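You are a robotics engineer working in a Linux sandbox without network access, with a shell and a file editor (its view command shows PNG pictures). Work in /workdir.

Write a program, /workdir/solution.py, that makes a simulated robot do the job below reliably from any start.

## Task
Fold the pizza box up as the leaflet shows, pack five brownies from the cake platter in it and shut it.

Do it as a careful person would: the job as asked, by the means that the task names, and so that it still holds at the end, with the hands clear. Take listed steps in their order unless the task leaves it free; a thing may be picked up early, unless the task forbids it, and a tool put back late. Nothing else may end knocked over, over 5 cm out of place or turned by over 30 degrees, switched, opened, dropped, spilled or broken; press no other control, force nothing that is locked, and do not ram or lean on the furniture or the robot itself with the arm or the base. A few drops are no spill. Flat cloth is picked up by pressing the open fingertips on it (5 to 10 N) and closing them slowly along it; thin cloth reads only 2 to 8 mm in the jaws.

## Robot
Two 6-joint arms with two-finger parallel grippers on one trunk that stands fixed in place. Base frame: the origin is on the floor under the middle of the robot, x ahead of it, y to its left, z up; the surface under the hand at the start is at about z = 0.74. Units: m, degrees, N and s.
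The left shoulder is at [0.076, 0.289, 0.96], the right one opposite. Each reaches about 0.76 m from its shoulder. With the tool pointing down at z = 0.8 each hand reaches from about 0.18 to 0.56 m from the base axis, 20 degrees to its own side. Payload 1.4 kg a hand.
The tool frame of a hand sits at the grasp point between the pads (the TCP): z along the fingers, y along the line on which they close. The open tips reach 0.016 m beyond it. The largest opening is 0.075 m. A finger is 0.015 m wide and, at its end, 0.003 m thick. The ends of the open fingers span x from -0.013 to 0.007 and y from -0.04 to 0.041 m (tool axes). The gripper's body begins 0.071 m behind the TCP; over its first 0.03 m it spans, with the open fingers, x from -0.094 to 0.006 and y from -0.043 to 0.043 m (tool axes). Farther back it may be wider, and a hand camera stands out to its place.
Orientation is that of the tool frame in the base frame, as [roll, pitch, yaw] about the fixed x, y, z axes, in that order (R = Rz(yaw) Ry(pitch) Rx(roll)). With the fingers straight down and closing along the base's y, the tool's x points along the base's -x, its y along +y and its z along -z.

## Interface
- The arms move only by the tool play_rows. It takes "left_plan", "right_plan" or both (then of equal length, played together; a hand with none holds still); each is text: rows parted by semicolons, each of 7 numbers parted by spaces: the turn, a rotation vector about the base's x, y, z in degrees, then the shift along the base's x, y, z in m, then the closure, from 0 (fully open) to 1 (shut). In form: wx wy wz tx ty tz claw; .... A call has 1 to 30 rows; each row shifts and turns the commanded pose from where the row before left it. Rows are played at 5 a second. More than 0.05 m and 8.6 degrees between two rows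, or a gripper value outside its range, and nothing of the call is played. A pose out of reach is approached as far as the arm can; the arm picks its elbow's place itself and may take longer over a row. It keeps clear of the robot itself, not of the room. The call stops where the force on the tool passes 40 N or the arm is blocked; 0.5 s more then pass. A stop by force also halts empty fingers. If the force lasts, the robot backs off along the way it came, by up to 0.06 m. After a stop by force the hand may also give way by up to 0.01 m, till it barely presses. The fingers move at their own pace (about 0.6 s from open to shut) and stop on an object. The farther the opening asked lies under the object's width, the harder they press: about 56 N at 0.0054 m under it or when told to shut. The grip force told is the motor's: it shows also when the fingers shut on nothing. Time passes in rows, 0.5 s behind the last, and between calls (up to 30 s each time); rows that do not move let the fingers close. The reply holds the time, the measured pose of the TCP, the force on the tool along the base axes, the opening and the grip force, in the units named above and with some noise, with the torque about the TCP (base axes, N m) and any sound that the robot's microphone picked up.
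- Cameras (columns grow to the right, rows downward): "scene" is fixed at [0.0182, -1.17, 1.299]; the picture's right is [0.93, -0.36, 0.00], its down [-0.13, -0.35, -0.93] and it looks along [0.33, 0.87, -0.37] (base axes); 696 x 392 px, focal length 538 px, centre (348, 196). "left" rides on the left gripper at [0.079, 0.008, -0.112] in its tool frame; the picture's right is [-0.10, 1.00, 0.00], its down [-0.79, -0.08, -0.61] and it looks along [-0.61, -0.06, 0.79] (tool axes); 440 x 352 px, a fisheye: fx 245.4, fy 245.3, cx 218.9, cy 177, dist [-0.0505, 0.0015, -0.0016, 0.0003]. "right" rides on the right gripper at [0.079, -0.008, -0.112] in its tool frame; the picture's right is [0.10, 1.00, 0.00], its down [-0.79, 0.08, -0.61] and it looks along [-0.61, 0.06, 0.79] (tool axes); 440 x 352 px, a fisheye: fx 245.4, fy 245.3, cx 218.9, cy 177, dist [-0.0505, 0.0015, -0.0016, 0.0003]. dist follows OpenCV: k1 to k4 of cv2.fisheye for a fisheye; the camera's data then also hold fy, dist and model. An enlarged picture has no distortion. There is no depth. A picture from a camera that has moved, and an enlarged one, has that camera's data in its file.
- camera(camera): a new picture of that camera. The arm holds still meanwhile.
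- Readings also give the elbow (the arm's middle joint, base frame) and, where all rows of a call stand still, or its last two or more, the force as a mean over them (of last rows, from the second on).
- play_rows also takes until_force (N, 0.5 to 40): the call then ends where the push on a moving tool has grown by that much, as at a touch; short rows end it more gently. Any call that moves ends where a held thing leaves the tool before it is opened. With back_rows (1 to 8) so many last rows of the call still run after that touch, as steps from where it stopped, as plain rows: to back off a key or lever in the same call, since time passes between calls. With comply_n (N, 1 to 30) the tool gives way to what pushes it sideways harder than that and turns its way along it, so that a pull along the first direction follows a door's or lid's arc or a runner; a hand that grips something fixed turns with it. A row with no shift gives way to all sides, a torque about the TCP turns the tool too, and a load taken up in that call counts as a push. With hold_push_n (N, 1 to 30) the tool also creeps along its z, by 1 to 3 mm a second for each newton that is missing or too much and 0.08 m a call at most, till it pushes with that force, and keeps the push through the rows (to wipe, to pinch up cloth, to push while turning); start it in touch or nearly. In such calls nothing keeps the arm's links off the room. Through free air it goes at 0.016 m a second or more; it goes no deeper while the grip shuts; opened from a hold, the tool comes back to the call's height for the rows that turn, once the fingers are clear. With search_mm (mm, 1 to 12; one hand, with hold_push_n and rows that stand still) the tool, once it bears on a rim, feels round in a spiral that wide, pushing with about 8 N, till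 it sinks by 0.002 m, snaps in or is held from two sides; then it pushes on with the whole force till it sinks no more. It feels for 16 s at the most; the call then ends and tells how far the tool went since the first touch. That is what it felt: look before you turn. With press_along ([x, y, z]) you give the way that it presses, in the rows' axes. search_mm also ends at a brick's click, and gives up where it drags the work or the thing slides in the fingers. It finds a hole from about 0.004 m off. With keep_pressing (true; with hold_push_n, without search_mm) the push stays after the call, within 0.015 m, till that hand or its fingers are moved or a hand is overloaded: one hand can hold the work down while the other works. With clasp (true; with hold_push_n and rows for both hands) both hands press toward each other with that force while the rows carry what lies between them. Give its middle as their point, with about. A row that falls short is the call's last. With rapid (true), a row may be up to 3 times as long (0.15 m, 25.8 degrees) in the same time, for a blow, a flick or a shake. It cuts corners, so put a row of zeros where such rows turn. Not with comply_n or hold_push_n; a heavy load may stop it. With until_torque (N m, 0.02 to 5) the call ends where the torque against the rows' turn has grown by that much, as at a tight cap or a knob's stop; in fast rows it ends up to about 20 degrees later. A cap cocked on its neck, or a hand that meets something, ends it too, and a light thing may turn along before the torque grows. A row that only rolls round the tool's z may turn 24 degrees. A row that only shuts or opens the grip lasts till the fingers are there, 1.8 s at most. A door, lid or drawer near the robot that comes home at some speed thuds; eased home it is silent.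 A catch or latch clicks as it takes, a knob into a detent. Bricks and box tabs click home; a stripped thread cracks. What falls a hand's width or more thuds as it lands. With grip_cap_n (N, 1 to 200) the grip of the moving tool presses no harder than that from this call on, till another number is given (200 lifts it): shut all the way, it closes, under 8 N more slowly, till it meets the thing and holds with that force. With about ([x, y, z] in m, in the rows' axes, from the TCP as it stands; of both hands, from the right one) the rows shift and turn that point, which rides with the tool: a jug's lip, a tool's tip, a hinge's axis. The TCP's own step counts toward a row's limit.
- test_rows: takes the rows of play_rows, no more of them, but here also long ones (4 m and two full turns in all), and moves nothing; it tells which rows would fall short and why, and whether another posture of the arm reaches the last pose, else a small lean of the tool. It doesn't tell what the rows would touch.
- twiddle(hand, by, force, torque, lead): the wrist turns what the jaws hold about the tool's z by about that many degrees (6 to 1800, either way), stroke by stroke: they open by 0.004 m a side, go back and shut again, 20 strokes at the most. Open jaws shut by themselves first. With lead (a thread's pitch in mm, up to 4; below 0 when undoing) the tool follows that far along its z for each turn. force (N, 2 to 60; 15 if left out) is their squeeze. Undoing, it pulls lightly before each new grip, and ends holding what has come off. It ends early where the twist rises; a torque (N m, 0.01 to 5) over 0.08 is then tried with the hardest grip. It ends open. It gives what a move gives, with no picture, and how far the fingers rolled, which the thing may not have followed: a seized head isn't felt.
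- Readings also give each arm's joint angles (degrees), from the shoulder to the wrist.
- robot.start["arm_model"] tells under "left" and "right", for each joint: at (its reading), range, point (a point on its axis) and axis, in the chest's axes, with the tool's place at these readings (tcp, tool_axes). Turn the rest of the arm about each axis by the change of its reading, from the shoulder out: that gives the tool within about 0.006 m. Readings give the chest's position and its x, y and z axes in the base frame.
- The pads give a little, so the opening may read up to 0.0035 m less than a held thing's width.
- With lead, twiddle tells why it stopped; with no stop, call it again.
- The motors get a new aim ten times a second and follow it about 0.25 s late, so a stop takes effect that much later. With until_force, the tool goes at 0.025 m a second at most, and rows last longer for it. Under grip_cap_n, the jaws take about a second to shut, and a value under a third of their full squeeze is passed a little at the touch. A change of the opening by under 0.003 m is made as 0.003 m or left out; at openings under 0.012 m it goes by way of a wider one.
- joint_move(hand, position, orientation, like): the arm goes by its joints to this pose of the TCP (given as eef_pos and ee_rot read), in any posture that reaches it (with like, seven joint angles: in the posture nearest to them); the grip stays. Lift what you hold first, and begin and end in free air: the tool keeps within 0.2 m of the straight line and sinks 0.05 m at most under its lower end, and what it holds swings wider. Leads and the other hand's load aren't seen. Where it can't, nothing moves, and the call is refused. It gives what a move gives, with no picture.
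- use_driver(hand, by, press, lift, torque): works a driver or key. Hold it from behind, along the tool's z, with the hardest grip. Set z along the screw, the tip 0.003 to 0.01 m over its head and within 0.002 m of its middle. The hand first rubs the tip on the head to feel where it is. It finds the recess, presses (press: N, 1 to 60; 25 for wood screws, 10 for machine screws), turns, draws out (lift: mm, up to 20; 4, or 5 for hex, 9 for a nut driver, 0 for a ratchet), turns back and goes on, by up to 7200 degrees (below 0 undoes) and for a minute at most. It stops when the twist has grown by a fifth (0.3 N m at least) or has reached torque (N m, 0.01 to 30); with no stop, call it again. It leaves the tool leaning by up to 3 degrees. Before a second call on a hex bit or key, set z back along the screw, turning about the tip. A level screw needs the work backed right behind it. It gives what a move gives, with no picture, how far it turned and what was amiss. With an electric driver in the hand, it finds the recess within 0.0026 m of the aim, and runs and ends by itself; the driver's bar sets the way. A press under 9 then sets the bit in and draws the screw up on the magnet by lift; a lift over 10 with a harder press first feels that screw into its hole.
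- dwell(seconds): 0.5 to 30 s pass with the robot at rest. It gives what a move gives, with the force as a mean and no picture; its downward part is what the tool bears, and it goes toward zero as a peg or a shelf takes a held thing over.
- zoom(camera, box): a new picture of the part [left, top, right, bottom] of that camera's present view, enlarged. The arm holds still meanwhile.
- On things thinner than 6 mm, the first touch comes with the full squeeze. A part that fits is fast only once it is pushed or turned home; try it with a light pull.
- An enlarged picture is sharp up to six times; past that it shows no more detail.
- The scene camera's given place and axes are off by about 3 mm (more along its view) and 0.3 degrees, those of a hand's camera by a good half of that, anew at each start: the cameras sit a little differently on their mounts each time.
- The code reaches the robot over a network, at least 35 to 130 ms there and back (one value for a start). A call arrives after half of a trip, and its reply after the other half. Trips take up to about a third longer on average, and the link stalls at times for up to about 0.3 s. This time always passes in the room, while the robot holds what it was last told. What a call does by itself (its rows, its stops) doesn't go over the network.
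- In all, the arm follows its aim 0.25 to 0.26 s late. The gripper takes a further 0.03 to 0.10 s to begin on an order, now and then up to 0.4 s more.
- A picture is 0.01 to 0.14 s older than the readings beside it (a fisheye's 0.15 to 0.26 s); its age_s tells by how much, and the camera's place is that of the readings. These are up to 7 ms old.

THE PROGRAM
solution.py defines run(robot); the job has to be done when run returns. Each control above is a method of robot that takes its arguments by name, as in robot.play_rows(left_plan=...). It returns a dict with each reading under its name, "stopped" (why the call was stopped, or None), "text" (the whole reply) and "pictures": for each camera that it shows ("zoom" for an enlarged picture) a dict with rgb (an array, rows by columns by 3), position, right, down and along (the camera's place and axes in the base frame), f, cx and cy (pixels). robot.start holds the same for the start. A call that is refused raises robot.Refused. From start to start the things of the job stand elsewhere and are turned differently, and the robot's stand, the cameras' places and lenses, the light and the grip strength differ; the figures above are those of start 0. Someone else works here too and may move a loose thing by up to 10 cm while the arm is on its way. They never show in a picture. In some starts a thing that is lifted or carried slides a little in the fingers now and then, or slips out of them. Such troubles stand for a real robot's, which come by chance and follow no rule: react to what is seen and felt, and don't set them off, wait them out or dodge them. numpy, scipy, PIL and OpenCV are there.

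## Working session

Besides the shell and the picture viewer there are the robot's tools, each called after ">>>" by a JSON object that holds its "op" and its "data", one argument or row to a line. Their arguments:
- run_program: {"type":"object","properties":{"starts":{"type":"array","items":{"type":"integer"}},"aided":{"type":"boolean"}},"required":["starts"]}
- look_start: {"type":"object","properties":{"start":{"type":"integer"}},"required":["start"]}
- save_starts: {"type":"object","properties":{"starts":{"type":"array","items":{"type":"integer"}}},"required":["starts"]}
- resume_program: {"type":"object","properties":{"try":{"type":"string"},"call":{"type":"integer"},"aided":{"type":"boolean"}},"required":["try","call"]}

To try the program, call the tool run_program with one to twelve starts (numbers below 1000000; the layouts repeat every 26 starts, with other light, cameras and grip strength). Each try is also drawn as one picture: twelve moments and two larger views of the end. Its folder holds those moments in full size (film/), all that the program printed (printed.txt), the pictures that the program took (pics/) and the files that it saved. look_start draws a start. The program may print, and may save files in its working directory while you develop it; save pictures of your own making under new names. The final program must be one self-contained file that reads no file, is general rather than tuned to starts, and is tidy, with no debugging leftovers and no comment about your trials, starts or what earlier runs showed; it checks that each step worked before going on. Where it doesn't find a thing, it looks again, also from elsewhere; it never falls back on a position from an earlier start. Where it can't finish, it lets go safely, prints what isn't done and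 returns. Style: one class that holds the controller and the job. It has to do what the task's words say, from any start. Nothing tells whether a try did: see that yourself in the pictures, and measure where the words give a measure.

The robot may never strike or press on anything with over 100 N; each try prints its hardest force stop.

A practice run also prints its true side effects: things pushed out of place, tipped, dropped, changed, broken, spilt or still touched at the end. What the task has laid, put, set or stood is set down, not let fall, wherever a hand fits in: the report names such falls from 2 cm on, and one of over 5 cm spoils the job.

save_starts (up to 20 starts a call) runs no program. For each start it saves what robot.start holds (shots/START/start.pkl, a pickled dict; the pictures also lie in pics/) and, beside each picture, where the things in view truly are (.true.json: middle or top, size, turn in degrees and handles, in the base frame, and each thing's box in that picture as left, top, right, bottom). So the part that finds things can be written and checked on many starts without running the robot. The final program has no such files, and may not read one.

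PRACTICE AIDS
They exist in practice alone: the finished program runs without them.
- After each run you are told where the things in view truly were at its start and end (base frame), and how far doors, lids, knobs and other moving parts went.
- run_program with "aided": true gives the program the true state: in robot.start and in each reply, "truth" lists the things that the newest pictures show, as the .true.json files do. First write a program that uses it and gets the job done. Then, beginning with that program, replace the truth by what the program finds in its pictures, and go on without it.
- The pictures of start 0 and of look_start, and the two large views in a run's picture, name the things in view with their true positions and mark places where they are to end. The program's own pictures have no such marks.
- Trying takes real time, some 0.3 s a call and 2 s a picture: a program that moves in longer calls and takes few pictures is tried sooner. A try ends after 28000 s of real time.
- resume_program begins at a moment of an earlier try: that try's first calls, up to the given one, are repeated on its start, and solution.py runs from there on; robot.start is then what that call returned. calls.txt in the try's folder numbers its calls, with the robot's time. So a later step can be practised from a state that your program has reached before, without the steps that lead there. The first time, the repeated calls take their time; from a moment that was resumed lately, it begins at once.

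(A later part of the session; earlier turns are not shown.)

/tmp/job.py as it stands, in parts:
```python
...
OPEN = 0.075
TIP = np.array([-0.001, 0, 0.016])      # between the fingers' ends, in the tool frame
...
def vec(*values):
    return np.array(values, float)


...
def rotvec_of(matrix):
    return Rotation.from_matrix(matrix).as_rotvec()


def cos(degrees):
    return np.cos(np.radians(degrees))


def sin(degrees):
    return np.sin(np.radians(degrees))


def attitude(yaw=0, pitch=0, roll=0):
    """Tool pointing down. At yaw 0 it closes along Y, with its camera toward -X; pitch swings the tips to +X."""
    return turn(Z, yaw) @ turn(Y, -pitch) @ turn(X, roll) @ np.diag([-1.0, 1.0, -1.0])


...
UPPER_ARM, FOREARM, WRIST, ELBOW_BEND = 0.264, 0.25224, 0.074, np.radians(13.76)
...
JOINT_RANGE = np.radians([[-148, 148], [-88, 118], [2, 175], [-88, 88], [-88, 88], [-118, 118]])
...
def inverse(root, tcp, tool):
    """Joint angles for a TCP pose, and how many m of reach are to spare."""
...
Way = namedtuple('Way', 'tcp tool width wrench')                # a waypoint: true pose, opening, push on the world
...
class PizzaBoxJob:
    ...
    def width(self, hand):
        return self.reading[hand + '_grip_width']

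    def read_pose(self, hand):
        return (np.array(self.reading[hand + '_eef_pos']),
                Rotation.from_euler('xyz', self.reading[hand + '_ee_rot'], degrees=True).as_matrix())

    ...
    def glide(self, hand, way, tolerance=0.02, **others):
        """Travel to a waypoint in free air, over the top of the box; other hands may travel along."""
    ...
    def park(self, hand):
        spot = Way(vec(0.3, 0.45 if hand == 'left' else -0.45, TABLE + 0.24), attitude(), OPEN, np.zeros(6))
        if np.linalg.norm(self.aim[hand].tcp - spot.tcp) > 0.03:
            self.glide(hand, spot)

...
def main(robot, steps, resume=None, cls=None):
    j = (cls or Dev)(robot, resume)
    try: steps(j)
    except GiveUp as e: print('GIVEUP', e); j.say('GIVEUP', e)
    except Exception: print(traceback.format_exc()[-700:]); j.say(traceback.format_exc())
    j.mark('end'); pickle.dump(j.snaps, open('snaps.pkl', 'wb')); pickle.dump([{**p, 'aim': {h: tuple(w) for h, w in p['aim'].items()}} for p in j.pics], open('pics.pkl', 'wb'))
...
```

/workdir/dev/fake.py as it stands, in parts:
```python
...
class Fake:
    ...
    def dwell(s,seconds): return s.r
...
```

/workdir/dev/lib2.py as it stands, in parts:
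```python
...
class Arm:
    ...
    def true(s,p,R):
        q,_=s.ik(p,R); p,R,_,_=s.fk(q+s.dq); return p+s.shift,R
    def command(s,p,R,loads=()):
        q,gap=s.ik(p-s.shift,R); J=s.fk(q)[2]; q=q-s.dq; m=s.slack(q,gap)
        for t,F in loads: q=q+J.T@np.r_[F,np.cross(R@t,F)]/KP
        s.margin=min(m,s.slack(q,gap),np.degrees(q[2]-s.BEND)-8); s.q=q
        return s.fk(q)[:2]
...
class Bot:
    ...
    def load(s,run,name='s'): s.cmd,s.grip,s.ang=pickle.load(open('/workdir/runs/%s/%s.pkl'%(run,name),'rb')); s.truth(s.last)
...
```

```bash
cd /workdir; cat src/d_job.py dev/wrap.py dev/mk.sh dev/fake.py
```

```text
    # ------------------------------------------------------------ laying the blank ready

    def survey(self):
        """Find the blank, and calibrate both arms on it from several sides."""
        for hand in HANDS:
            self.reset(BOX, self.search(hand, self.reading['pictures'][hand]), vec(0.03, 0.03, 0.1))
        for hand, side in zip(HANDS, (1, -1)):
            self.park(OTHER[hand])
            middle = self.state[BOX][1] - 0.09
            for x, y, height, yaw, pitch in ((0.3, 0.05, 0.24, 0, -15), (0.33, 0.17, 0.16, -80, 0), (0.36, 0.05, 0.1, 35, 5)):
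                self.glide(hand, Way(vec(x, np.clip(middle * side + y, -0.03, 0.35) * side, TABLE + height),
                                     attitude(yaw * side, pitch), OPEN, np.zeros(6)))
                self.learn_fingertips(hand, self.look(hand))
        self.nearest = self.state[BOX][0] - 0.06       # the table is known only where the blank has lain

    def suppose(self, place, function):
        """The function's value if the box stood at this place."""
        kept = self.state[BOX].copy()
        self.state[BOX] = place
        value = function()
        self.state[BOX] = kept
        return value

    def rim(self):
        """Points on the edges of all panels, in the box frame."""
        turns, shifts = fold_blank(self.state[FOLDS])
        return np.einsum('nij,nj->ni', turns[RIM_PANEL], RIM_POINT) + shifts[RIM_PANEL]

    def arrange(self, margin, enough=3, other_than=None):
        """See to it that the box stands where the function margin is good, on the table and clear of the platter."""
        low = self.rim()
        low = low[low[:, 2] < 0.03]

        def score():
            origin, axes = self.box_frame()
            room = 1000 * min(self.platter_edge - origin[0] - (low @ axes[0]).max(), origin[0] - self.nearest) + 3
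            return room if room < 0 else min(room, margin())

        for _ in range(4):
            here = self.state[BOX].copy()
            if other_than is None and score() >= enough:
                return
            places = [vec(x, y, np.radians(yaw)) for x in np.arange(self.nearest + 0.01, self.platter_edge - 0.1, 0.01)
                      for y in (here[1], 0, 0.06, 0.12, 0.17) for yaw in (0, -6, 6)
                      if other_than is None or abs(x - other_than) > 0.012]
            best = -np.inf, here
            for place in sorted(places, key=lambda place: np.linalg.norm((place - here) * [1, 0.5, 0]) + 0.3 * abs(place[2])):
                best = max(best, (self.suppose(place, score), place), key=lambda pair: pair[0])
                if best[0] > enough + 10:
                    break
            if other_than is None and best[0] < score() + 4:
                break
            self.slide_box(best[1])
            other_than = None
        if score() < -6:
            raise GiveUp('there is no place on the table where the box can be worked on')

    def slide_box(self, place):
        """Slide the box to a place (x, y, yaw) with a finger of each hand on it."""
        start = self.state[BOX].copy()
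        across = np.clip(0.34 - (start[0] + place[0]) / 2, -0.04, 0.04)
        spots = {'left': vec(across, 0.13 if self.angle('inner wall') < 3 else 0.04, CARD), 'right': vec(across, -0.24, CARD)}

        def touch(hand, tool, height=0.0, force=NONE):
            return self.way(spots[hand] + height * Z, tool, 0, force=force)

        def ease(hand, yaw, pitch):
            def margin():
                return self.margin(hand, [touch(hand, attitude(yaw, pitch), force=-12 * Z), touch(hand, attitude(yaw, pitch), 0.1)])
            return min(self.suppose(start, margin), self.suppose(place, margin), 15) - 0.1 * pitch - 0.02 * abs(yaw)

        tools = {hand: attitude(*max(product((0, -20, 20, -40, 40), (0, 10, 20, 30, 40)), key=lambda pair: ease(hand, *pair)))
                 for hand in HANDS}
        self.glide('left', touch('left', tools['left'], 0.025), 0.008, right=touch('right', tools['right'], 0.025))
        self.move({hand: [touch(hand, tools[hand], *step) for step in ((0.014,), (0.007,), (0,), (0, -4 * Z), (0, -9 * Z))]
                   for hand in HANDS})
        spots = {hand: self.in_box(hand, TIP)[0] * [1, 1, 0] + CARD * Z for hand in HANDS}
        count = int(np.linalg.norm((place - start) * [1, 1, 0.25]) / 0.015) + 2
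        plans, pulls = {hand: [] for hand in HANDS}, {}
        for share in np.arange(1, count + 1) / count:
            self.state[BOX] = start + share * (place - start)
            for hand in HANDS:
                heading = np.r_[(place - start)[:2], 0] @ self.box_frame()[1] + (place - start)[2] * np.cross(Z, spots[hand])
                pulls[hand] = 5 * heading / (np.linalg.norm(heading) + 0.002)
                plans[hand].append(touch(hand, tools[hand], force=pulls[hand] - 9 * Z))
        self.move(plans, still=1)
        for _ in range(2):
            short = {hand: (spots[hand] - self.in_box(hand, TIP)[0]) * [1, 1, 0] for hand in HANDS}
            if max(map(np.linalg.norm, short.values())) > 0.004:
                pulls = {hand: pulls[hand] + 200 * short[hand] for hand in HANDS}
                self.move({hand: [touch(hand, tools[hand], force=pulls[hand] - 9 * Z)] for hand in HANDS}, still=1)
        spots = {hand: self.in_box(hand, TIP)[0] * [1, 1, 0] + CARD * Z for hand in HANDS}
        self.settle({hand: [touch(hand, tools[hand], force=-6 * Z), touch(hand, tools[hand], 0.005),
                            touch(hand, tools[hand], 0.11)._replace(width=OPEN)] for hand in HANDS}, 0.02)
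        self.disturb(0.01, 3)
        for hand in HANDS:
            self.look(hand)

    # ------------------------------------------------------------ creasing a panel that lies on the table

    def straddle(self, hinge, hand, yaw, pitch, along):
        """A hold with one fingertip inside the crease and the other beyond the panel's edge."""
        panel, tool = PANELS[hinge], attitude(yaw, pitch)
        return Hold(hand, hinge, panel.hinge + along * np.abs(np.cross(panel.outward, Z)) + CARD * Z, panel.outward,
                    ((panel.outline - panel.hinge) @ panel.outward).max() - 0.003 * (hinge == 'inner wall'),
                    tool, -np.sign(tool[:, 1] @ panel.outward), np.sign(pitch) * 0.006 - 0.001)

    def pinch_way(self, hold, inset, lean, width, press=0, outer=0, lift=0, squeeze=0):
        """The inner fingertip stands inset from the crease and the hand leans inward about it."""
        inner_tip, outer_tip = (vec(hold.heel, side * (width / 2 + 0.001), TIP[2]) for side in (hold.inner, -hold.inner))
        return self.way(hold.origin - inset * hold.outward + lift * Z, turn(np.cross(hold.outward, Z), lean) @ hold.tool,
                        max(width - squeeze, 0), inner_tip, -press * (Z + self.BIAS * (lean > 0) * hold.outward),
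                        inner_tip + outer * (outer_tip - inner_tip))

    def pinch_state(self, hold):
        """How far the inner fingertip is inside the crease, and the hand's lean."""
        point, tool = self.in_box(hold.hand, vec(hold.heel, hold.inner * (self.width(hold.hand) / 2 + 0.001), TIP[2]))
        return (hold.origin - point) @ hold.outward, np.degrees(np.arcsin(-hold.inner * tool[2, 1]))

    def hold_margin(self, hold):
        ways = [self.pinch_way(hold, *pose) for pose in (
            (0.018, -2, OPEN, 20, 0.3), (0.03, 38, 0.05, 11), (0.018, 0, OPEN, 0, 0, 0.012), (0.018, 0, OPEN, 0, 0, 0.07))]
        return min(self.margin(hold.hand, ways), 1000 * (self.platter_edge - ways[2].tcp[0] - 0.045))

    def choose_hold(self, hinge, span, pitches=(0,)):
        """The best hold on a crease within span of its middle, and its margin."""
        yaws = (90, -90) if PANELS[hinge].outward[0] else (0, 180)
        best = -np.inf, None
        for pitch, along, hand, yaw in product(pitches, (0, span, -span), HANDS, yaws):
            hold = self.straddle(hinge, hand, yaw, pitch, along)
            best = max(best, (min(self.hold_margin(hold), 16) - 0.3 * abs(pitch) - 20 * abs(along), hold), key=lambda pair: pair[0])
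        return best

    def bearable(self, hold, lean):
        """The hardest push for which the command stays near enough to the tool."""
        ends = [forward(self.root[hold.hand], sum(self.motor_angles(hold.hand, self.pinch_way(hold, 0.025, lean, 0.06, push))[:2]))[0]
                for push in (0, 10)]
        return min(20, 0.084 * 10 / np.linalg.norm(ends[1] - ends[0]))

    LEAN, SQUEEZE, BIAS, FIRST_SQUEEZE, ROWS = 44, 8, 0.15, 13, 5

    def stroke(self, hold, bend):
        """Pinch the panel's edge and lean the hand, which lifts the panel; then close on it till it is bent so far."""
        hand, angle = hold.hand, max(self.angle(hold.hinge), 0)
        out, rise = hold.radius * cos(angle) + CARD / 2 * sin(angle), hold.radius * sin(angle)
        flat = angle < 4
        inset = min(0.046, (0.0705 if flat else 0.069) - out)
        width, level = min(OPEN, inset + out + 0.014), -2.3 if flat else -0.5
        press, outer = self.bearable(hold, 0), 0.3 * flat
        top = max(lean for lean in range(self.LEAN, 23, -4)
                  if lean < 28 or self.margin(hand, [self.pinch_way(hold, inset, lean, 0.05, self.bearable(hold, lean))]) > 2)
        if not self.settle({hand: [self.pinch_way(hold, inset, level, width, lift=rise + lift) for lift in (0.03, 0.012)]},
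                           0.002 + angle / 20000, 0.3 + 0.7 * np.abs(hold.outward), grip_cap_n=200):
            return
        lifts = [*np.linspace(rise + 0.012, 0.008, int(rise / 0.014) + 2)[1:], 0.004, 0]
        going = self.move({hand: [self.pinch_way(hold, inset, level, width, lift=lift) for lift in lifts]
                           + [self.pinch_way(hold, inset, level, width, share * press, outer) for share in (0.2, 0.45, 0.7, 1)]})
        inset = self.pinch_state(hold)[0]
        angles = np.arange(angle, bend + 1)
        spans, rises = inset + hold.radius * cos(angles), hold.radius * sin(angles)
        chords = np.sqrt(np.maximum(spans ** 2 + rises ** 2 - rise ** 2, 1e-6))
        leans = np.maximum.accumulate(np.degrees(np.arctan2(rises, spans) - np.arctan2(rise, chords)))
        gripped = np.argmax(np.r_[(leans >= top) | (angles - leans > 62), True][:len(angles)]) or len(angles) - 1
        reached = angles[gripped]
        going = going and self.move({hand: [self.pinch_way(hold, inset, level, width if flat else chords[0], press, outer,
                                                           squeeze=0.012 + (width - chords[0]) * flat)] * 4},
                                    grip_cap_n=self.FIRST_SQUEEZE if flat else max(8, self.SQUEEZE))
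        top = min(top, max(leans[gripped], 30))
        closing = reached - top > 53 or angle > 45
        last = inset * sin(bend) / sin(bend - top) - 0.001
        ways = []
        for lean in np.arange(1, self.ROWS + 1) * top / self.ROWS:
            span = max(np.interp(lean, leans[:gripped + 1], chords[:gripped + 1]), last)
            ways.append(self.pinch_way(hold, inset, lean, span, self.bearable(hold, lean), squeeze=min(0.02, span - last)))
        going = going and self.move({hand: ways}, quick=True, grip_cap_n=self.FIRST_SQUEEZE if flat else self.SQUEEZE)
        if going and closing:
            inset, lean = self.pinch_state(hold)
            last, press = inset * sin(bend) / sin(bend - lean) - 0.001, self.bearable(hold, top)
            self.move({hand: [self.pinch_way(hold, inset, top, span, press, squeeze=0.001)
                              for span in [*np.linspace(max(self.width(hand) - 0.005, last), last, 4), last, last, last]]}, grip_cap_n=8)
            reached = bend
        inset, lean = self.pinch_state(hold)
        self.settle({hand: [self.pinch_way(hold, inset, lean, (self.width(hand) + OPEN) / 2, 7), self.pinch_way(hold, inset, lean, OPEN, 4),
                            self.pinch_way(hold, inset, lean, OPEN, lift=0.005), self.pinch_way(hold, inset, 0.6 * lean, OPEN, lift=0.04),
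                            self.pinch_way(hold, inset, 0, OPEN, lift=0.09)]}, 0.03, grip_cap_n=200)
        rest = max(0.62 * (reached - 15), angle)
        self.expect(hold.hinge, (angle + rest) / 2, max((rest - angle) / 3, 6))
        self.disturb()

    def crease(self, hinge, span, goal, bend):
        """Raise a panel stroke by stroke till it stays at goal."""
        hold, idle = None, 0
        for _ in range(12):
            before = self.angle(hinge)
            pitches = (0,) if before < 14 else (0, 10, 20)
            if hold is None or idle == 2 or self.hold_margin(hold) < 0:
                self.arrange(lambda: self.choose_hold(hinge, span, pitches)[0], other_than=self.state[BOX][0] if idle == 2 else None)
                hold, idle = self.choose_hold(hinge, span, pitches)[1], 0
                self.park(OTHER[hold.hand])
                self.glide(hold.hand, self.pinch_way(hold, 0.02, 0, OPEN, lift=0.09))
                self.look(hold.hand)
            self.stroke(hold, bend)
            self.look(hold.hand)
            if self.angle(hinge) > goal:
                return
            idle = idle + 1 if self.angle(hinge) < before + 2.5 else 0
        raise GiveUp('the %s does not stay up' % hinge)


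# ---------------------------------------------------------------- DEV
import os, sys, pickle, glob, traceback
np.set_printoptions(precision=1, suppress=True, linewidth=220)
START = int(re.findall(r'start(\d+)', os.getcwd())[-1]) if 'start' in os.getcwd() else -1
def short(n): return {'front wall':'FW','wall top':'WT','inner wall':'IW','back wall':'BW','lid':'L','flap':'FL'}.get(n) or n[0]+''.join(w[0] for w in n.split()[1:]).upper()
def own(n): return n[10:].replace('left', 'far').replace('right', 'near').replace('lid wing', 'wing').replace('lid flap', 'flap')
class Spy:
    def __init__(s, robot):
        s.r, s.start, s.n, s.Refused = robot, robot.start, 0, robot.Refused
        s.ang, s.seen, s.box, s.br, s.t, s.tilt = {}, {}, None, [], 0, 0; s.take(robot.start)
    def take(s, r):
        s.t = r.get('time_s', s.t); T = r.get('truth') or []
        s.seen = {own(t['name']): t['now'] for t in T if 'now' in t}; s.ang.update(s.seen)
        for t in T:
            if t['name'] == 'pizza box': s.box = vec(*t['centre'][:2], (t['yaw'] + 360) % 360 - 180); s.tilt = t['tilt']
        b = [t for t in T if t['name'] == 'brownie']
        if b: s.br = b
    def __getattr__(s, name):
        def f(**k):
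            r = getattr(s.r, name)(**k); s.n += 1; s.take(r); s.last = r; return r
        return f
class Dev(PizzaBoxJob):
    SAVE = None
    def __init__(s, robot, resume=None):
        s.out = open('log.txt', 'w', buffering=1); s.snaps = {}; s.pics = []; s.told = {}
        super().__init__(Spy(robot))
        if resume:
            S = pickle.load(open(glob.glob('/workdir/runs/%s_start%d' % (resume, START))[0] + '/snaps.pkl', 'rb'))
            t = min(S, key=lambda t: abs(t - robot.start['time_s'])); d = pickle.loads(S[t]); s.robot.n = d.pop('n'); s.robot.ang = {**d.pop('ang'), **s.robot.ang}
            d['aim'] = {h: Way(*w) for h, w in d['aim'].items()}; s.__dict__.update(d); s.snaps[t] = S[t]; s.say('resumed at call', s.robot.n, 't', t, robot.start['time_s'])
    def say(s, *a): print(*a, file=s.out)
    def keep(s):
        d = {k: v for k, v in s.__dict__.items() if k not in ('robot', 'out', 'snaps', 'pics', 'told', 'hold')}
        d['aim'] = {h: tuple(w) for h, w in s.aim.items()}
        d['reading'] = {k: v for k, v in s.reading.items() if k != 'pictures'}
        s.snaps[s.robot.t] = pickle.dumps({**d, 'n': s.robot.n, 'ang': dict(s.robot.ang)})
    def where(s):
        fr = [f for f in traceback.extract_stack() if f.name not in ('move', 'where', 'observe', 'head', 'settle', 'glide', 'look', '<module>', 'run', 'main')]
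        return '%s:%d' % (fr[-1].name[:9], fr[-1].lineno)
    def head(s):
        R = s.robot; ch = {n: v for n, v in R.seen.items() if abs(v - s.told.get(n, 0)) >= 1}; s.told.update(ch)
        b = '' if R.box is None else ' B%.0f,%.0f,%.1f%s' % (R.box[0] * 1e3, R.box[1] * 1e3, R.box[2], ' tilt%s' % R.tilt if R.tilt else '')
        if b == s.told.get('b'): b = ''
        else: s.told['b'] = b
        return '#%d t%.0f %s%s %s' % (R.n, R.t, s.where(), b, ' '.join('%s=%.0f' % (short(n), v) for n, v in ch.items()))
    def move(s, plans, **k):
        ok = super().move(plans, **k); o = ''
        for h in plans:
            p, T = s.in_box(h, TIP); F = np.array(s.reading[h + '_contact_force']) @ s.box_frame()[1]
            o += ' |%s %.0f,%.0f,%.0f w%.1f g%.0f F%.0f,%.0f,%.0f' % (h[0], *p * 1e3, s.width(h) * 1e3, s.reading[h + '_gripper_force'], *F)
            hold = s.__dict__.get('hold')
            if hold and hold.hand == h: d, l = s.pinch_state(hold); o += ' d%.0f l%.0f' % (d * 1e3, l)
        x = [l for l in s.reading['text'].split('\n') if 'out of reach' in l or 'ound' in l[:8] or 'heard' in l]
        s.say(s.head() + o, (s.reading['stopped'] or '')[-110:], *[l[-150:] for l in x]); s.keep()
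        return ok
    def rebase(s, *a, **k):
        super().rebase(*a, **k)
        if len(s.aim) == 2: s.keep()
    def observe(s, hand, picture):
        s.pics.append(dict(n=s.robot.n, hand=hand, pic=picture, state=s.state.copy(), spread=s.spread.copy(), reading={k: v for k, v in s.reading.items() if k not in ('pictures', 'truth')}, aim=dict(s.aim), sighted=set(s.sighted), ang=dict(s.robot.ang), box=s.robot.box))
        ok = super().observe(hand, picture); R = s.robot; e = s.state[BOX]
        A = ' '.join('%s~%.0f(%.0f)±%.0f' % (short(n), s.angle(n), R.ang.get(n, 0), s.doubt(n)) for n in HINGES if max(abs(s.angle(n)), abs(R.ang.get(n, 0))) > 1.5)
        s.say(s.head(), 'SEE', hand[0], 'ok' if ok else 'FAIL', '%.2f %d %s' % (s.match[0], s.match[1], 'anew' * s.match[2]), 'est %.0f,%.0f,%.1f' % (e[0] * 1e3, e[1] * 1e3, np.degrees(e[2])), A); s.keep()
        return ok
    def stroke(s, hold, *a, **k):
        s.hold = hold
        try: return super().stroke(hold, *a, **k)
        finally: s.hold = None
    def slide_box(s, place):
        s.say('SLIDE to %.0f,%.0f,%.0f' % (place[0] * 1e3, place[1] * 1e3, np.degrees(place[2]))); return super().slide_box(place)
    def survey(s):
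        br = s.robot.br; super().survey(); br = br or s.robot.br
        if not hasattr(s, 'platter_edge'): s.platter_edge = np.mean([t['centre'][0] for t in br]) - 0.036 + s.state[BOX][0] - s.robot.box[0]
    def mark(s, tag):
        R = s.robot; m = 'MARK %s #%d t%.0f ' % (tag, R.n, R.t) + ' '.join('%s=%.0f' % (short(n), v) for n, v in R.ang.items() if abs(v) > 1.5); s.say(m); print(m); s.keep()
def main(robot, steps, resume=None, cls=None):
    j = (cls or Dev)(robot, resume)
    try: steps(j)
    except GiveUp as e: print('GIVEUP', e); j.say('GIVEUP', e)
    except Exception: print(traceback.format_exc()[-700:]); j.say(traceback.format_exc())
    j.mark('end'); pickle.dump(j.snaps, open('snaps.pkl', 'wb')); pickle.dump([{**p, 'aim': {h: tuple(w) for h, w in p['aim'].items()}} for p in j.pics], open('pics.pkl', 'wb'))
#!/bin/bash
cd /workdir; cat src/[a-y]_*.py dev/wrap.py $1 > solution.py; cp solution.py /tmp/job.py; python3 -m py_compile solution.py && rm -rf __pycache__
# offline dry run: kinematics only, pictures are skipped
import sys,os,pickle,numpy as np
os.makedirs('/tmp/dry',exist_ok=True); os.chdir('/tmp/dry'); sys.path.insert(0,'/tmp')
import job as J
from scipy.spatial.transform import Rotation as R
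class Fake:
    Refused=RuntimeError
    def __init__(s,n):
        import json,glob
        s.start=pickle.load(open('/workdir/shots/%d/start.pkl'%n,'rb')); s.r=dict(s.start)
        s.start['truth']=json.load(open(glob.glob('/workdir/shots/%d/**/*scene*.true.json'%n,recursive=True)[0]))['things']; s.t=0
    def play_rows(s,left_plan=None,right_plan=None,rapid=False,**k):
        r=dict(s.r); r['text']=''; r['stopped']=None
        for h,p in(('left',left_plan),('right',right_plan)):
            if not p: continue
            rows=np.array([[float(v) for v in x.split()] for x in p.split(';')]); assert len(rows)<=30
            P=np.array(r[h+'_eef_pos']); M=R.from_euler('xyz',r[h+'_ee_rot'],degrees=True)
            for x in rows:
                assert np.linalg.norm(x[:3])<=8.6*(3 if rapid else 1) and np.linalg.norm(x[3:6])<=0.05*(3 if rapid else 1)
                P=P+x[3:6]; M=R.from_rotvec(np.radians(x[:3]))*M
            r[h+'_eef_pos']=P; r[h+'_ee_rot']=M.as_euler('xyz',degrees=True); r[h+'_grip_width']=0.075*(1-rows[-1,6]); n=len(rows)
        s.t+=n*0.2+0.6; r['time_s']=s.t; r.pop('truth',None); s.r=r; return r
    def camera(s,camera): return {'pictures':{camera:s.start['pictures'][camera]}}
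    def dwell(s,seconds): return s.r
def obs(s,hand,picture): s.match=(1,0,False); return True
J.PizzaBoxJob.observe=obs; J.PizzaBoxJob.learn_fingertips=lambda *a:None
J.FRICTION_LAG[:]=0
if __name__=='__main__':
    for n in sys.argv[1:]: J.run(Fake(int(n)))
```

>>> {"op": "resume_program", "data": {
  "try": "030_start4",
  "call": 63,
  "aided": true
}}

```text
start 4: the program ran to its end; ended at 108 s after 12 calls; force stops 0; side effects: none; picture: runs/031_start4/film.png
truly, at the start (base frame, m): pizza box middle [0.474, 0.182, 0.741], turned 177.0 degrees; brownie middle [0.665, -0.1, 0.757], turned -87.0 degrees; pizza box inside top [0.474, 0.181, 0.743], turned 177.0 degrees; brownie middle [0.666, -0.022, 0.757], turned -88.0 degrees; brownie middle [0.665, 0.055, 0.757], turned -91.0 degrees; brownie middle [0.664, 0.133, 0.757], turned -92.0 degrees; brownie middle [0.666, 0.21, 0.757], turned -87.0 degrees; pizza box right side middle [0.352, 0.188, 0.741], turned to 0.0 degrees (shut 90.0, open 0.0); pizza box right back ear middle [0.346, 0.062, 0.741], turned to 0.0 degrees (shut 90.0, open 0.0); pizza box right front ear middle [0.359, 0.316, 0.741], turned to -0.0 degrees (shut 90.0, open 0.0); pizza box back wall middle [0.468, 0.055, 0.741], turned to -0.0 degrees (shut 90.0, open 0.0); pizza box front wall middle [0.48, 0.309, 0.741], turned to -0.0 degrees (shut 90.0, open 0.0); pizza box right lid wing middle [0.35, -0.065, 0.741], turned to 0.0 degrees (shut 90.0, open 0.0); pizza box wall top middle [0.482, 0.338, 0.741], turned to -0.0 degrees (shut 90.0, open 0.0); pizza box inner wall middle [0.483, 0.367, 0.741], turned to 0.0 degrees (shut 90.0, open 0.0); pizza box lid flap middle [0.456, -0.184, 0.741],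 turned to 0.0 degrees (shut 90.0, open 0.0)
truly, at the end (base frame, m): pizza box middle [0.412, 0.18, 0.742], turned -179.0 degrees; brownie middle [0.665, -0.1, 0.757], turned -87.0 degrees; pizza box inside top [0.412, 0.179, 0.743], turned -179.0 degrees; brownie middle [0.666, -0.022, 0.757], turned -88.0 degrees; brownie middle [0.665, 0.055, 0.757], turned -91.0 degrees; brownie middle [0.664, 0.133, 0.757], turned -92.0 degrees; brownie middle [0.666, 0.21, 0.757], turned -87.0 degrees; pizza box left side middle [0.533, 0.183, 0.748], turned to 13.6 degrees (shut 90.0, open 0.0); pizza box left back ear middle [0.535, 0.056, 0.747], turned to 0.0 degrees (shut 90.0, open 0.0); pizza box left front ear middle [0.53, 0.31, 0.747], turned to 0.0 degrees (shut 90.0, open 0.0); cake platter middle [0.665, 0.055, 0.743], turned -90.0 degrees; pizza box back wall middle [0.414, 0.053, 0.741], turned to -0.0 degrees (shut 90.0, open 0.0); pizza box front wall middle [0.409, 0.308, 0.742], turned to 0.1 degrees (shut 90.0, open 0.0); pizza box wall top middle [0.409, 0.337, 0.742], turned to 0.1 degrees (shut 90.0, open 0.0); pizza box leaflet middle [0.799, 0.102, 0.873], turned -90.0 degrees; pizza box inner wall middle [0.408, 0.365, 0.742], turned to -0.0 degrees (shut 90.0, open 0.0)
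truly, parts that move: pizza box right side turns from 90 (shut) to 0 (open) degrees: 0 at the start, 0 to 0 on the way, 0 at the end; pizza box right back ear turns from 90 (shut) to 0 (open) degrees: 0 at the start, 0 to 0 on the way, 0 at the end; pizza box right front ear turns from 90 (shut) to 0 (open) degrees: -0 at the start, -0 to -0 on the way, 0 at the end; pizza box back wall turns from 90 (shut) to 0 (open) degrees: -0 at the start, -0 to -0 on the way, -0 at the end; pizza box front wall turns from 90 (shut) to 0 (open) degrees: -0 at the start, -0 to 0.1 on the way, 0.1 at the end; pizza box right lid wing turns from 90 (shut) to 0 (open) degrees: 0 at the start, 0 to 0 on the way, 0 at the end; pizza box wall top turns from 90 (shut) to 0 (open) degrees: -0 at the start, -0 to 0.1 on the way, 0.1 at the end; pizza box inner wall turns from 90 (shut) to 0 (open) degrees: 0 at the start, 0 to 0 on the way, -0 at the end
MARK end #75 t108 fS=14
```

```bash
cd /workdir; cat runs/031_start4/log.txt
```

```text
resumed at call 63 t 92.6 92.7
#64 t94 steps:946 B419,180,0.0 fS=11 |l 113,-1,87 w75.0 g0 F-0,-0,-1 
#65 t95 slow:931  |l 117,-0,32 w75.0 g0 F-1,0,1 d18 l0 
#66 t96 slow:931  |l 114,1,24 w75.0 g0 F-3,-0,-0 d21 l-1 
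#67 t98 slow:933  |l 120,-1,8 w75.0 g0 F2,1,24 d15 l0 
#68 t100 slow:937 B420,180,0.0  |l 114,-1,6 w64.1 g14 F-1,-0,20 d15 l-1 
want A20 w65.5 P15 [-10.   63.3  60.4  59.6  -1.9 -95.5]
#69 t100 slow:940 B419,180,0.0 fS=21 |l 115,-1,10 w61.6 g8 F3,-0,17 d13 l7 
want A29 w64.7 P13 [-10.5  54.9  76.3  45.1  -2.9 -95.8]
#70 t102 slow:940 B414,180,1.0 fS=24 |l 114,1,12 w52.9 g3 F3,1,13 d9 l14 
want A38 w63.6 P11 [-11.   48.7  88.5  32.2  -4.1 -96.1]
#71 t103 slow:940 B412,180,1.0 fS=25 |l 113,2,15 w47.6 g12 F2,2,12 d7 l21 
want A47 w62.3 P10 [-11.5  43.9  99.3  19.3  -5.4 -96.2]
#72 t104 slow:940 fS=32 |l 112,1,18 w47.0 g10 F4,-0,10 d6 l28 
want A56 w60.7 P9 [-12.1  40.4 108.9   6.3  -6.9 -96.2]
#73 t105 slow:940 fS=38 |l 110,2,21 w46.8 g8 F2,0,10 d6 l35 
#74 t108 slow:942 fS=14 |l 132,-2,96 w75.0 g0 F-2,-0,0 d3 l1 
#75 t108 slow:943  SEE l ok 0.96 127  est 419,178,0.6 fS~13(14)±2
MARK end #75 t108 fS=14
```

View /workdir/dev/leaflet.png

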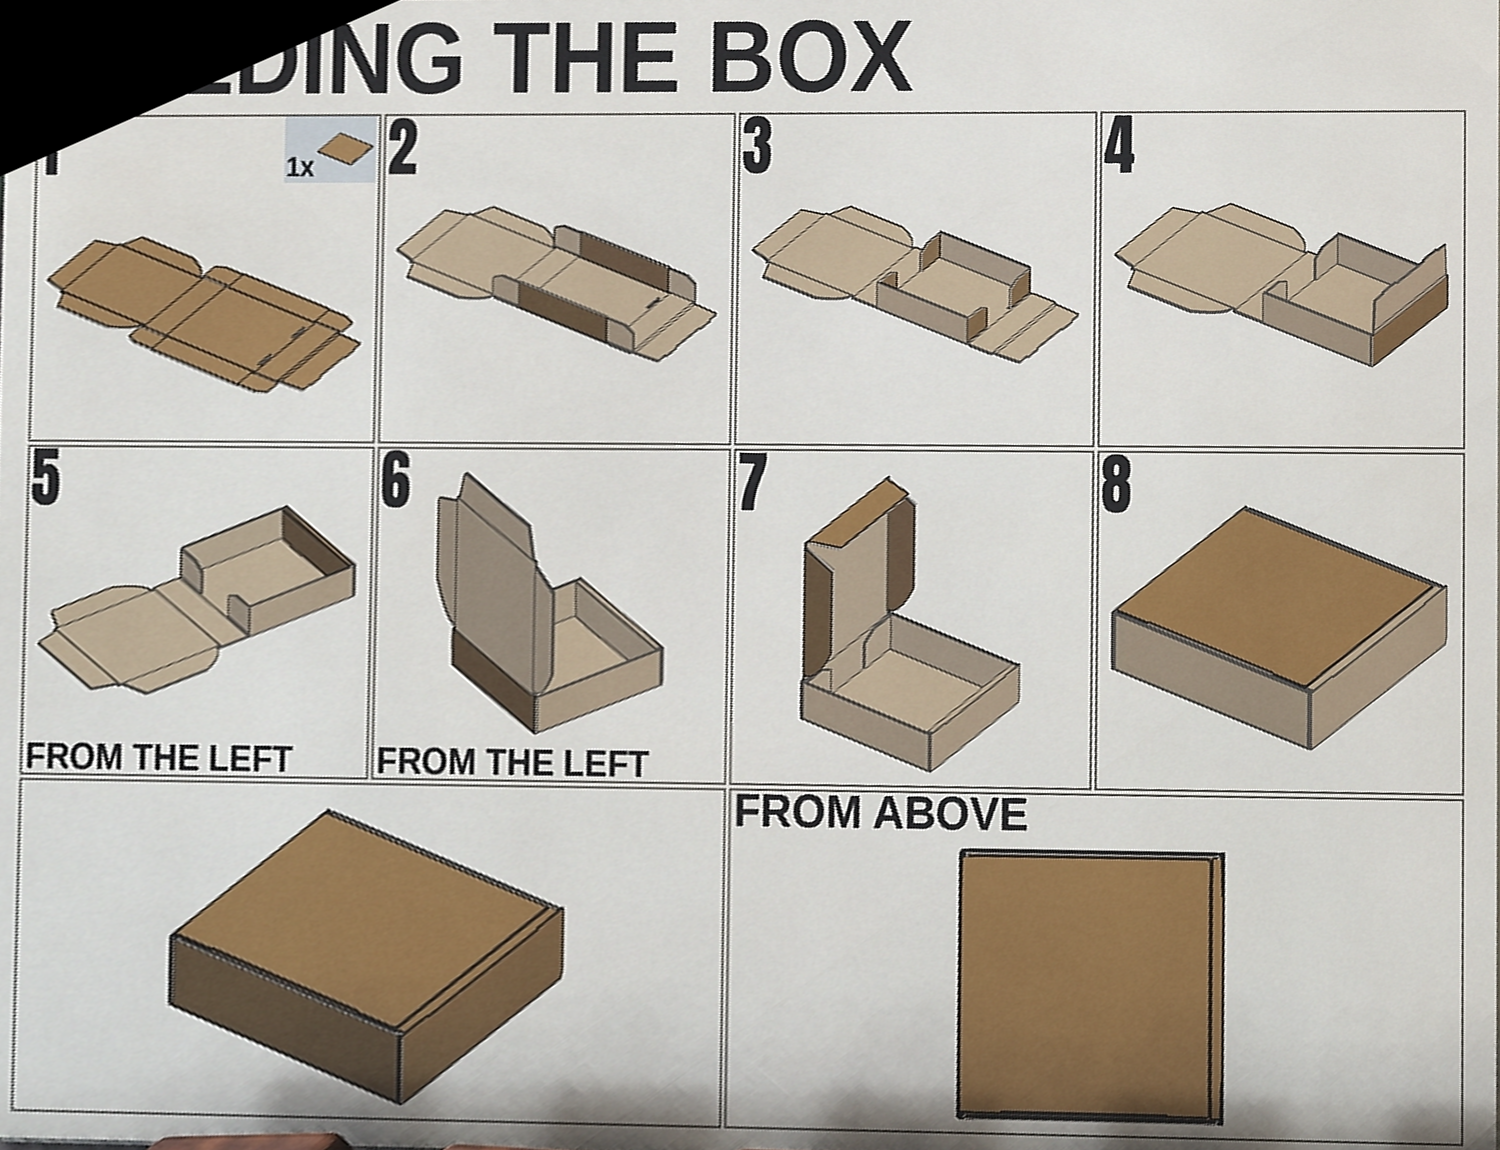

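```bash
cd /workdir; nproc; free -g | head -2
grep -n "MARK" runs/030_start1/log.txt; sed -n '/#29[5-9] /p;/#30[0-2] /p' runs/030_start1/log.txt | cut -c1-220; python3 - <<'E'
import json,glob
d=json.load(open(glob.glob('/workdir/shots/1/**/*scene*.true.json',recursive=True)[0]))
print([k for k in d]); 
for t in d['things']:
    if t['name'] in('pizza box','pizza box inside','pizza box lid','pizza box inner wall','cake platter','pizza box lid flap') : print(t)
print([t['name'] for t in d['things']]); print([t for t in d['things'] if t['name']=='brownie'][0])
E
ls runs/030_start1 runs/030_start1/film
```

```text
2
               total        used        free      shared  buff/cache   available
Mem:               3           0           3           0           0           3
17:MARK survey #16 t20 
71:MARK far_side #62 t95 fS=73
146:MARK near_side #128 t200 fS=72 nS=70
184:MARK flap #161 t251 FL=88 fS=72 nS=70
286:MARK far_wing #249 t402 FL=88 fW=82 fS=72 nS=69
345:MARK near_wing #300 t485 FL=88 fW=81 fS=72 nS=69 nW=81
346:MARK end #300 t485 FL=88 fW=81 fS=72 nS=69 nW=81
#295 t478 stroke:793  |r -91,-223,3 w75.1 g0 F-0,1,21 d40 l-1 
#296 t479 stroke:802 B390,-17,2.0 nW=65 |r -84,-222,3 w57.8 g2 F-1,0,19 d38 l-1 
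#297 t480 stroke:812 nW=114 |r -73,-226,14 w38.6 g0 F-4,-3,18 d36 l29 
#298 t482 stroke:816 nW=158 |r -65,-226,9 w17.8 g0 F-5,-0,19 d36 l30 
#299 t485 stroke:820 nW=81 |r -94,-226,93 w75.1 g0 F1,1,0 d37 l0 
#300 t485 crease:840  SEE r ok 0.88 96  est 375,-18,1.7 FL~88(88)±0 fS~72(72)±0 fW~79(81)±1 nS~70(69)±0 nW~79(81)±2
MARK near_wing #300 t485 FL=88 fW=81 fS=72 nS=69 nW=81
MARK end #300 t485 FL=88 fW=81 fS=72 nS=69 nW=81
['time_s', 'things']
{'name': 'pizza box', 'centre': [0.325, -0.022, 0.741], 'size': [0.193, 0.203, 0.003], 'yaw': 175.0, 'tilt': 0, 'foot_top_z': [0.74, 0.743], 'box': [262, 156, 365, 237]}
{'name': 'pizza box inside', 'top': [0.325, -0.024, 0.743], 'size': [0.166, 0.166], 'yaw': 175.0}
{'name': 'pizza box inner wall', 'centre': [0.341, 0.162, 0.741], 'handles': [[0.342, 0.179, 0.741]], 'moves': 'turns', 'axis': [1.0, -0.09, 0.0], 'pivot': [0.339, 0.137, 0.741], 'now': 0.0, 'shut_open': [90.0, 0.0], 'box': [255, 130, 303, 154]}
{'name': 'pizza box lid', 'centre': [0.304, -0.27, 0.741], 'moves': 'turns', 'axis': [-1.0, 0.09, 0.0], 'pivot': [0.312, -0.174, 0.741], 'now': 0.0, 'shut_open': [90.0, 0.0], 'box': [289, 232, 406, 342]}
['pizza box', 'brownie', 'pizza box inside', 'brownie', 'brownie', 'brownie', 'brownie', 'pizza box inner wall', 'pizza box wall top', 'pizza box front wall', 'pizza box left front ear', 'pizza box right front ear', 'pizza box back wall', 'pizza box lid', 'pizza box right back ear', 'pizza box left back ear']
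{'name': 'brownie', 'centre': [0.565, 0.005, 0.757], 'size': [0.048, 0.048, 0.02], 'yaw': -91.0, 'tilt': 0, 'foot_top_z': [0.747, 0.767], 'box': [384, 139, 409, 161]}
runs/030_start1:
calls.txt
film
film.png
log.txt
pics
pics.pkl
printed.txt
snaps.pkl
solution.py

runs/030_start1/film:
00_0s.png
01_27s.png
02_52s.png
03_77s.png
04_101s.png
05_126s.png
06_163s.png
07_207s.png
08_258s.png
09_320s.png
10_398s.png
11_485s.png
```

```bash
cd /workdir; grep -l "test_rows" runs/*/solution.py | head; for f in $(grep -l "test_rows" runs/*/solution.py | tail -3); do d=$(dirname $f); echo $d; tail -25 $f | cut -c1-200; head -c 1200 $d/printed.txt; done 2>/dev/null | tail -75
```

```text
runs/005_start0/solution.py
runs/014_start25/solution.py
runs/014_start6/solution.py
runs/014_start8/solution.py
runs/016_start5/solution.py
runs/017_start5/solution.py
runs/027_start20/solution.py
runs/028_start20/solution.py
    for g in (0,1):
        b.mv(h,[(A(0.36,0.1,0.85),ori(-45),g)])
        for y,z,yaw,roll,pitch in [(0.1,z,yaw,0,0) for z in (0.69,0.76,0.82,0.9) for yaw in (-90,-45,0)]+[(0.1,0.72,-90,r,0) for r in (-25,-10,10,25)]+[(0.1,0.72,-90,0,p) for p in (-15,15,30)]+[(0.1,0
            R=ori(yaw,pitch,roll); p0,R0=b.cmd[h]
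            rows=[np.r_[log(R@R0.T),A(0.3,y,z)-p0,g],np.r_[0,0,0,-0.2,0,0,g]]
            t=robot.test_rows(left_plan=fmt(rows))['text']; out.append((g,y,z,yaw,roll,pitch,t))
    pickle.dump(out,open('ko.pkl','wb'))
    R=ori(-45); H=lambda z,F,x=0,Fx=0:b.W(h,[x,0.05,z],R,w=0,F=(Fx,0,-F))
    b.mv(h,[H(0.05,0)])
    def T(tag,way,**k):
        c=b.cmd[h][0]; m=b.pose(h)[0]; b.quiet=True; r=b.mv(h,way,**k); dc=way[-1][0]-c
        print(tag,'dc %.0f prog %.2f F %.0f'%(np.linalg.norm(dc)*1e3,dc@(b.pose(h)[0]-m)/(dc@dc),r['left_contact_force'][2]))
    for step in (0.045,0.02,0.008):
        b.mv(h,[H(0.02,0),H(0.003,3)]); T('ramp %g'%step,[H(0.003,24)],step=step)
    b.mv(h,[H(0.02,0),H(0.003,3)])
    for F in (8,13,18,23,28): T('inc %g'%F,[H(0.003,F)],step=0.01)
    for Fx in (-3,3,-6,6): T('lat %g'%Fx,[H(0.003,24,Fx=Fx)],step=0.01)
    b.mv(h,[H(0.05,0)]); print(out[0][-1])
ramp 0.045 dc 46 prog 0.12 F 22
ramp 0.02 dc 46 prog 0.06 F 22
ramp 0.008 dc 46 prog 0.05 F 22
inc 8 dc 11 prog 0.06 F 3
inc 13 dc 11 prog 0.04 F 10
inc 18 dc 11 prog 0.03 F 14
inc 23 dc 11 prog 0.05 F 20
inc 28 dc 11 prog 0.07 F 25
lat -3 dc 21 prog 0.10 F 21
lat 3 dc 47 prog 0.08 F 20
lat -6 dc 69 prog 0.08 F 20
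lat 6 dc 93 prog 0.07 F 21
left hand would fall short: row 2 (row 2: the arm would meet the robot's body; short by 0.092 m and 0.0 degrees; no clear posture reaches the last pose from here)
runs/028_start20
    for lo,hi in zip([0]+top[:-1],top):
        b.mv(h,[f.P(r,f.width(r,h0),load(f,r,F0),grip=f.width(r,h0)-0.012) for r in np.linspace(lo,hi,int((hi-lo)/6)+2)[int(lo>0):]],grip_cap_n=min(cap,0.65*load(f,hi,F0))); f.st(' roll')
    rho=top[-1]
    if finish:
        w=b.w(h); d=f.now()[0]; w1=d*cs(finish)[1]/cs(finish-rho)[1]; F=load(f,rho,F0)
        b.mv(h,[f.P(rho,x,F,grip=x-0.001) for x in np.linspace(w-0.005,w1,6)]+[f.P(rho,w1,F+0.1*i,grip=w1-0.001) for i in range(3)],grip_cap_n=0.7*F); f.st(' close %.0f'%(w1*1e3))
    return rho
def release(f,rho):
    b,h=f.b,f.h; w=b.w(h)
    b.mv(h,[f.P(rho,(w+0.075)/2,10),f.P(rho,0.075,6),f.P(rho,0.075,0,z=0.005),f.P(rho*0.6,0.075,0,z=0.04),f.P(0,0.075,0,z=0.08)],grip_cap_n=200); f.st('rest')
def fold(f,goal,top=45,over=138,n=7,F0=22):
    for k in range(n):
        a=f.ang()
        if a>goal: break
        if a<4: rho=stroke(f,[10,22],cap=14,verbose=True,F0=F0)
        elif a<20: rho=stroke(f,[top],cap=11,F0=F0)
        else: rho=stroke(f,[top],cap=10,finish=over,F0=F0)
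        release(f,rho)
def run(robot):
    b=Bot(robot)
    b.go(right=[b.W('right',[-0.03,-0.3,0.2],ori(0))])
    fold(Flap(b,'right side','left',1,0,0.06),72,top=40,F0=20); print(b.ang['right back ear'],len(b.L))
    fold(Flap(b,'left side','left',1,10,0.05),72)
    print({k:v for k,v in b.ang.items() if abs(v)>1},len(b.L))
    b.state('s'); b.save()
 down t6 A0 d15 z-1 rho-1 w74.9 g0 F1,17 B[376.  53.]1.3
 pinch t12 A0 d14 z-1 rho-2 w65.9 g13 F1,18 B[375.  52.]1.3
 roll t14 A0 d15 z-1 rho10 w56.6 g0 F-1,16 B[374.  52.]1.3
 roll t16 A0 d15 z-2 rho21 w56.2 g0 F0,15 B[374.  52.]1.3
rest t18 A0 d18 z80 rho1 w74.7 g0 F-0,-1 B[374.  52.]1.3
STOP  the force on the tool passed its limit at 40 N (the readings are from after the stop); the commanded pose is now the measured one
 down t20 A0 d16 z1 rho-1 w74.7 g0 F0,0 B[374.  52.]1.3
 pinch t22 A0 d11 z-1 rho-2 w63.8 g14 F-0,18 B[374.  52.]1.3
 roll t23 A0 d13 z-1 rho10 w57.8 g0 F0,16 B[373.  52.]1.3
 roll t24 A0 d13 z-2 rho21 w57.4 g0 F0,16 B[373.  52.]1.3
rest t26 A0 d19 z79 rho1 w75.0 g0 F-2,-0 B[373.  52.]1.3
 down t29 A0 d12 z-1 rho-1 w74.9 g0 F1,15 B[373.  52.]1.3
 pinch t31 A0 d13 z-1 rho-2 w63.3 g13 F0,16 B[372.  52.]2.0
 roll t32 A0 d12 z-1 rho10 w57.0 g0 F0,14 B[372.  52.]2.0
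 roll t34 A0 d13 z-2 rho21 w56.6 g0 F-0,14 B[372.  52.]2.0
rest t36 A0 d17 z80 rho1 w75.0 g0 F-1,0 B[372.  52.]2.0
STOP  the force on the tool passed its limit at 40 N (the readings are from after the stop); the commanded pose is now the measured one
 down t38 A0 d16 z1 rho-1 w75.0 g0 F0,0 B[372.  52.]2.0
```

View /workdir/runs/030_start1/film/11_485s.png

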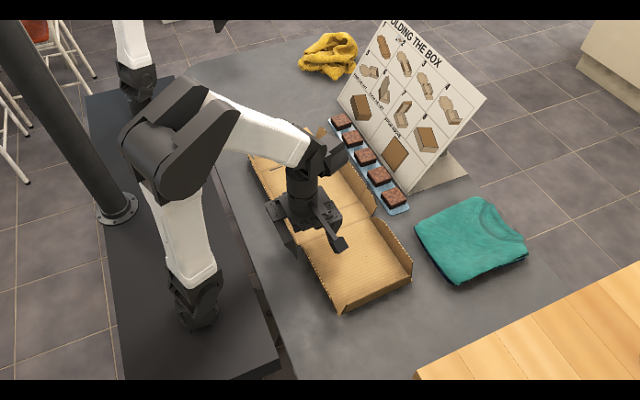

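```bash
cd /workdir; cat > /tmp/e.py <<'E'
def steps(j):
    rng=np.random.default_rng(0); out=[]
    fmt=lambda rows:';'.join(' '.join('%.5f'%v for v in r) for r in rows)
    def query(a,b,tool,w,kind):
        p0,R0=j.command['left']; g=1-w/OPEN
        up=vec(*a[:2],max(a[2],0.95))
        rows=[np.r_[np.degrees(rotvec_of(tool@R0.T)),a-p0,g],np.r_[0,0,0,b-a,g]]
        t=j.robot.test_rows(left_plan=fmt(rows))['text']
        out.append(dict(kind=kind,a=a,b=b,tool=tool,w=w,text=t[:400],other=j.read_pose('right'),ow=j.width('right'),ocmd=j.command['right'],me=j.read_pose('left'),cmd=j.command['left']))
    def okk(p,tool):
        q,sp=inverse(j.root['left'],p,tool)
        return sp>0.01 and (q>JOINT_RANGE[:,0]+0.05).all() and (q<JOINT_RANGE[:,1]-0.05).all() and q[2]>ELBOW_BEND+0.15
    j.glide('left',Way(vec(0.36,0.36,0.88),attitude(-30),OPEN,np.zeros(6)))
    j.park('right')
    n=0
    while n<220:
        tool=attitude(rng.uniform(-135,70),rng.uniform(-20,40)*rng.integers(2),rng.uniform(-45,45)*rng.integers(2)); y=rng.uniform(0.0,0.3); z=rng.uniform(0.67,0.84)
        a,b=vec(0.37,y,z),vec(0.12,y,z)
        if okk(a,tool) and okk(vec(0.24,y,z),tool): query(a,b,tool,OPEN*rng.integers(2),'trunk'); n+=1
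    for (x,y,yaw,pitch,roll,w) in [(0.36,0,0,0,0,0),(0.36,0,0,0,0,OPEN),(0.36,0.03,0,0,25,0),(0.33,0.03,90,0,0,0),(0.33,0.03,45,25,0,0),(0.42,0,-40,15,0,OPEN),(0.3,0.08,20,20,20,0)]:
        c=vec(x,y,0.80); j.glide('right',Way(c,attitude(yaw,pitch,roll),w,np.zeros(6))); j.robot.dwell(seconds=0.5); n=0
        while n<90:
            tool=attitude(rng.uniform(-135,70),rng.uniform(-15,35)*rng.integers(2),rng.uniform(-45,45)*rng.integers(2)); az=rng.uniform(10,120)
            b=c+vec(rng.uniform(-0.05,0.1),0,rng.uniform(-0.02,0.08)); u=vec(cos(az),sin(az),0); a=b+0.27*u
            if okk(a,tool) and okk(b+0.1*u,tool) and a[0]>0.25: query(a,b,tool,OPEN*rng.integers(2),'arm'); n+=1
    pickle.dump(out,open('ko.pkl','wb'))
def run(robot): main(robot,steps)
E
dev/mk.sh /tmp/e.py
```

```text
(no output)
```

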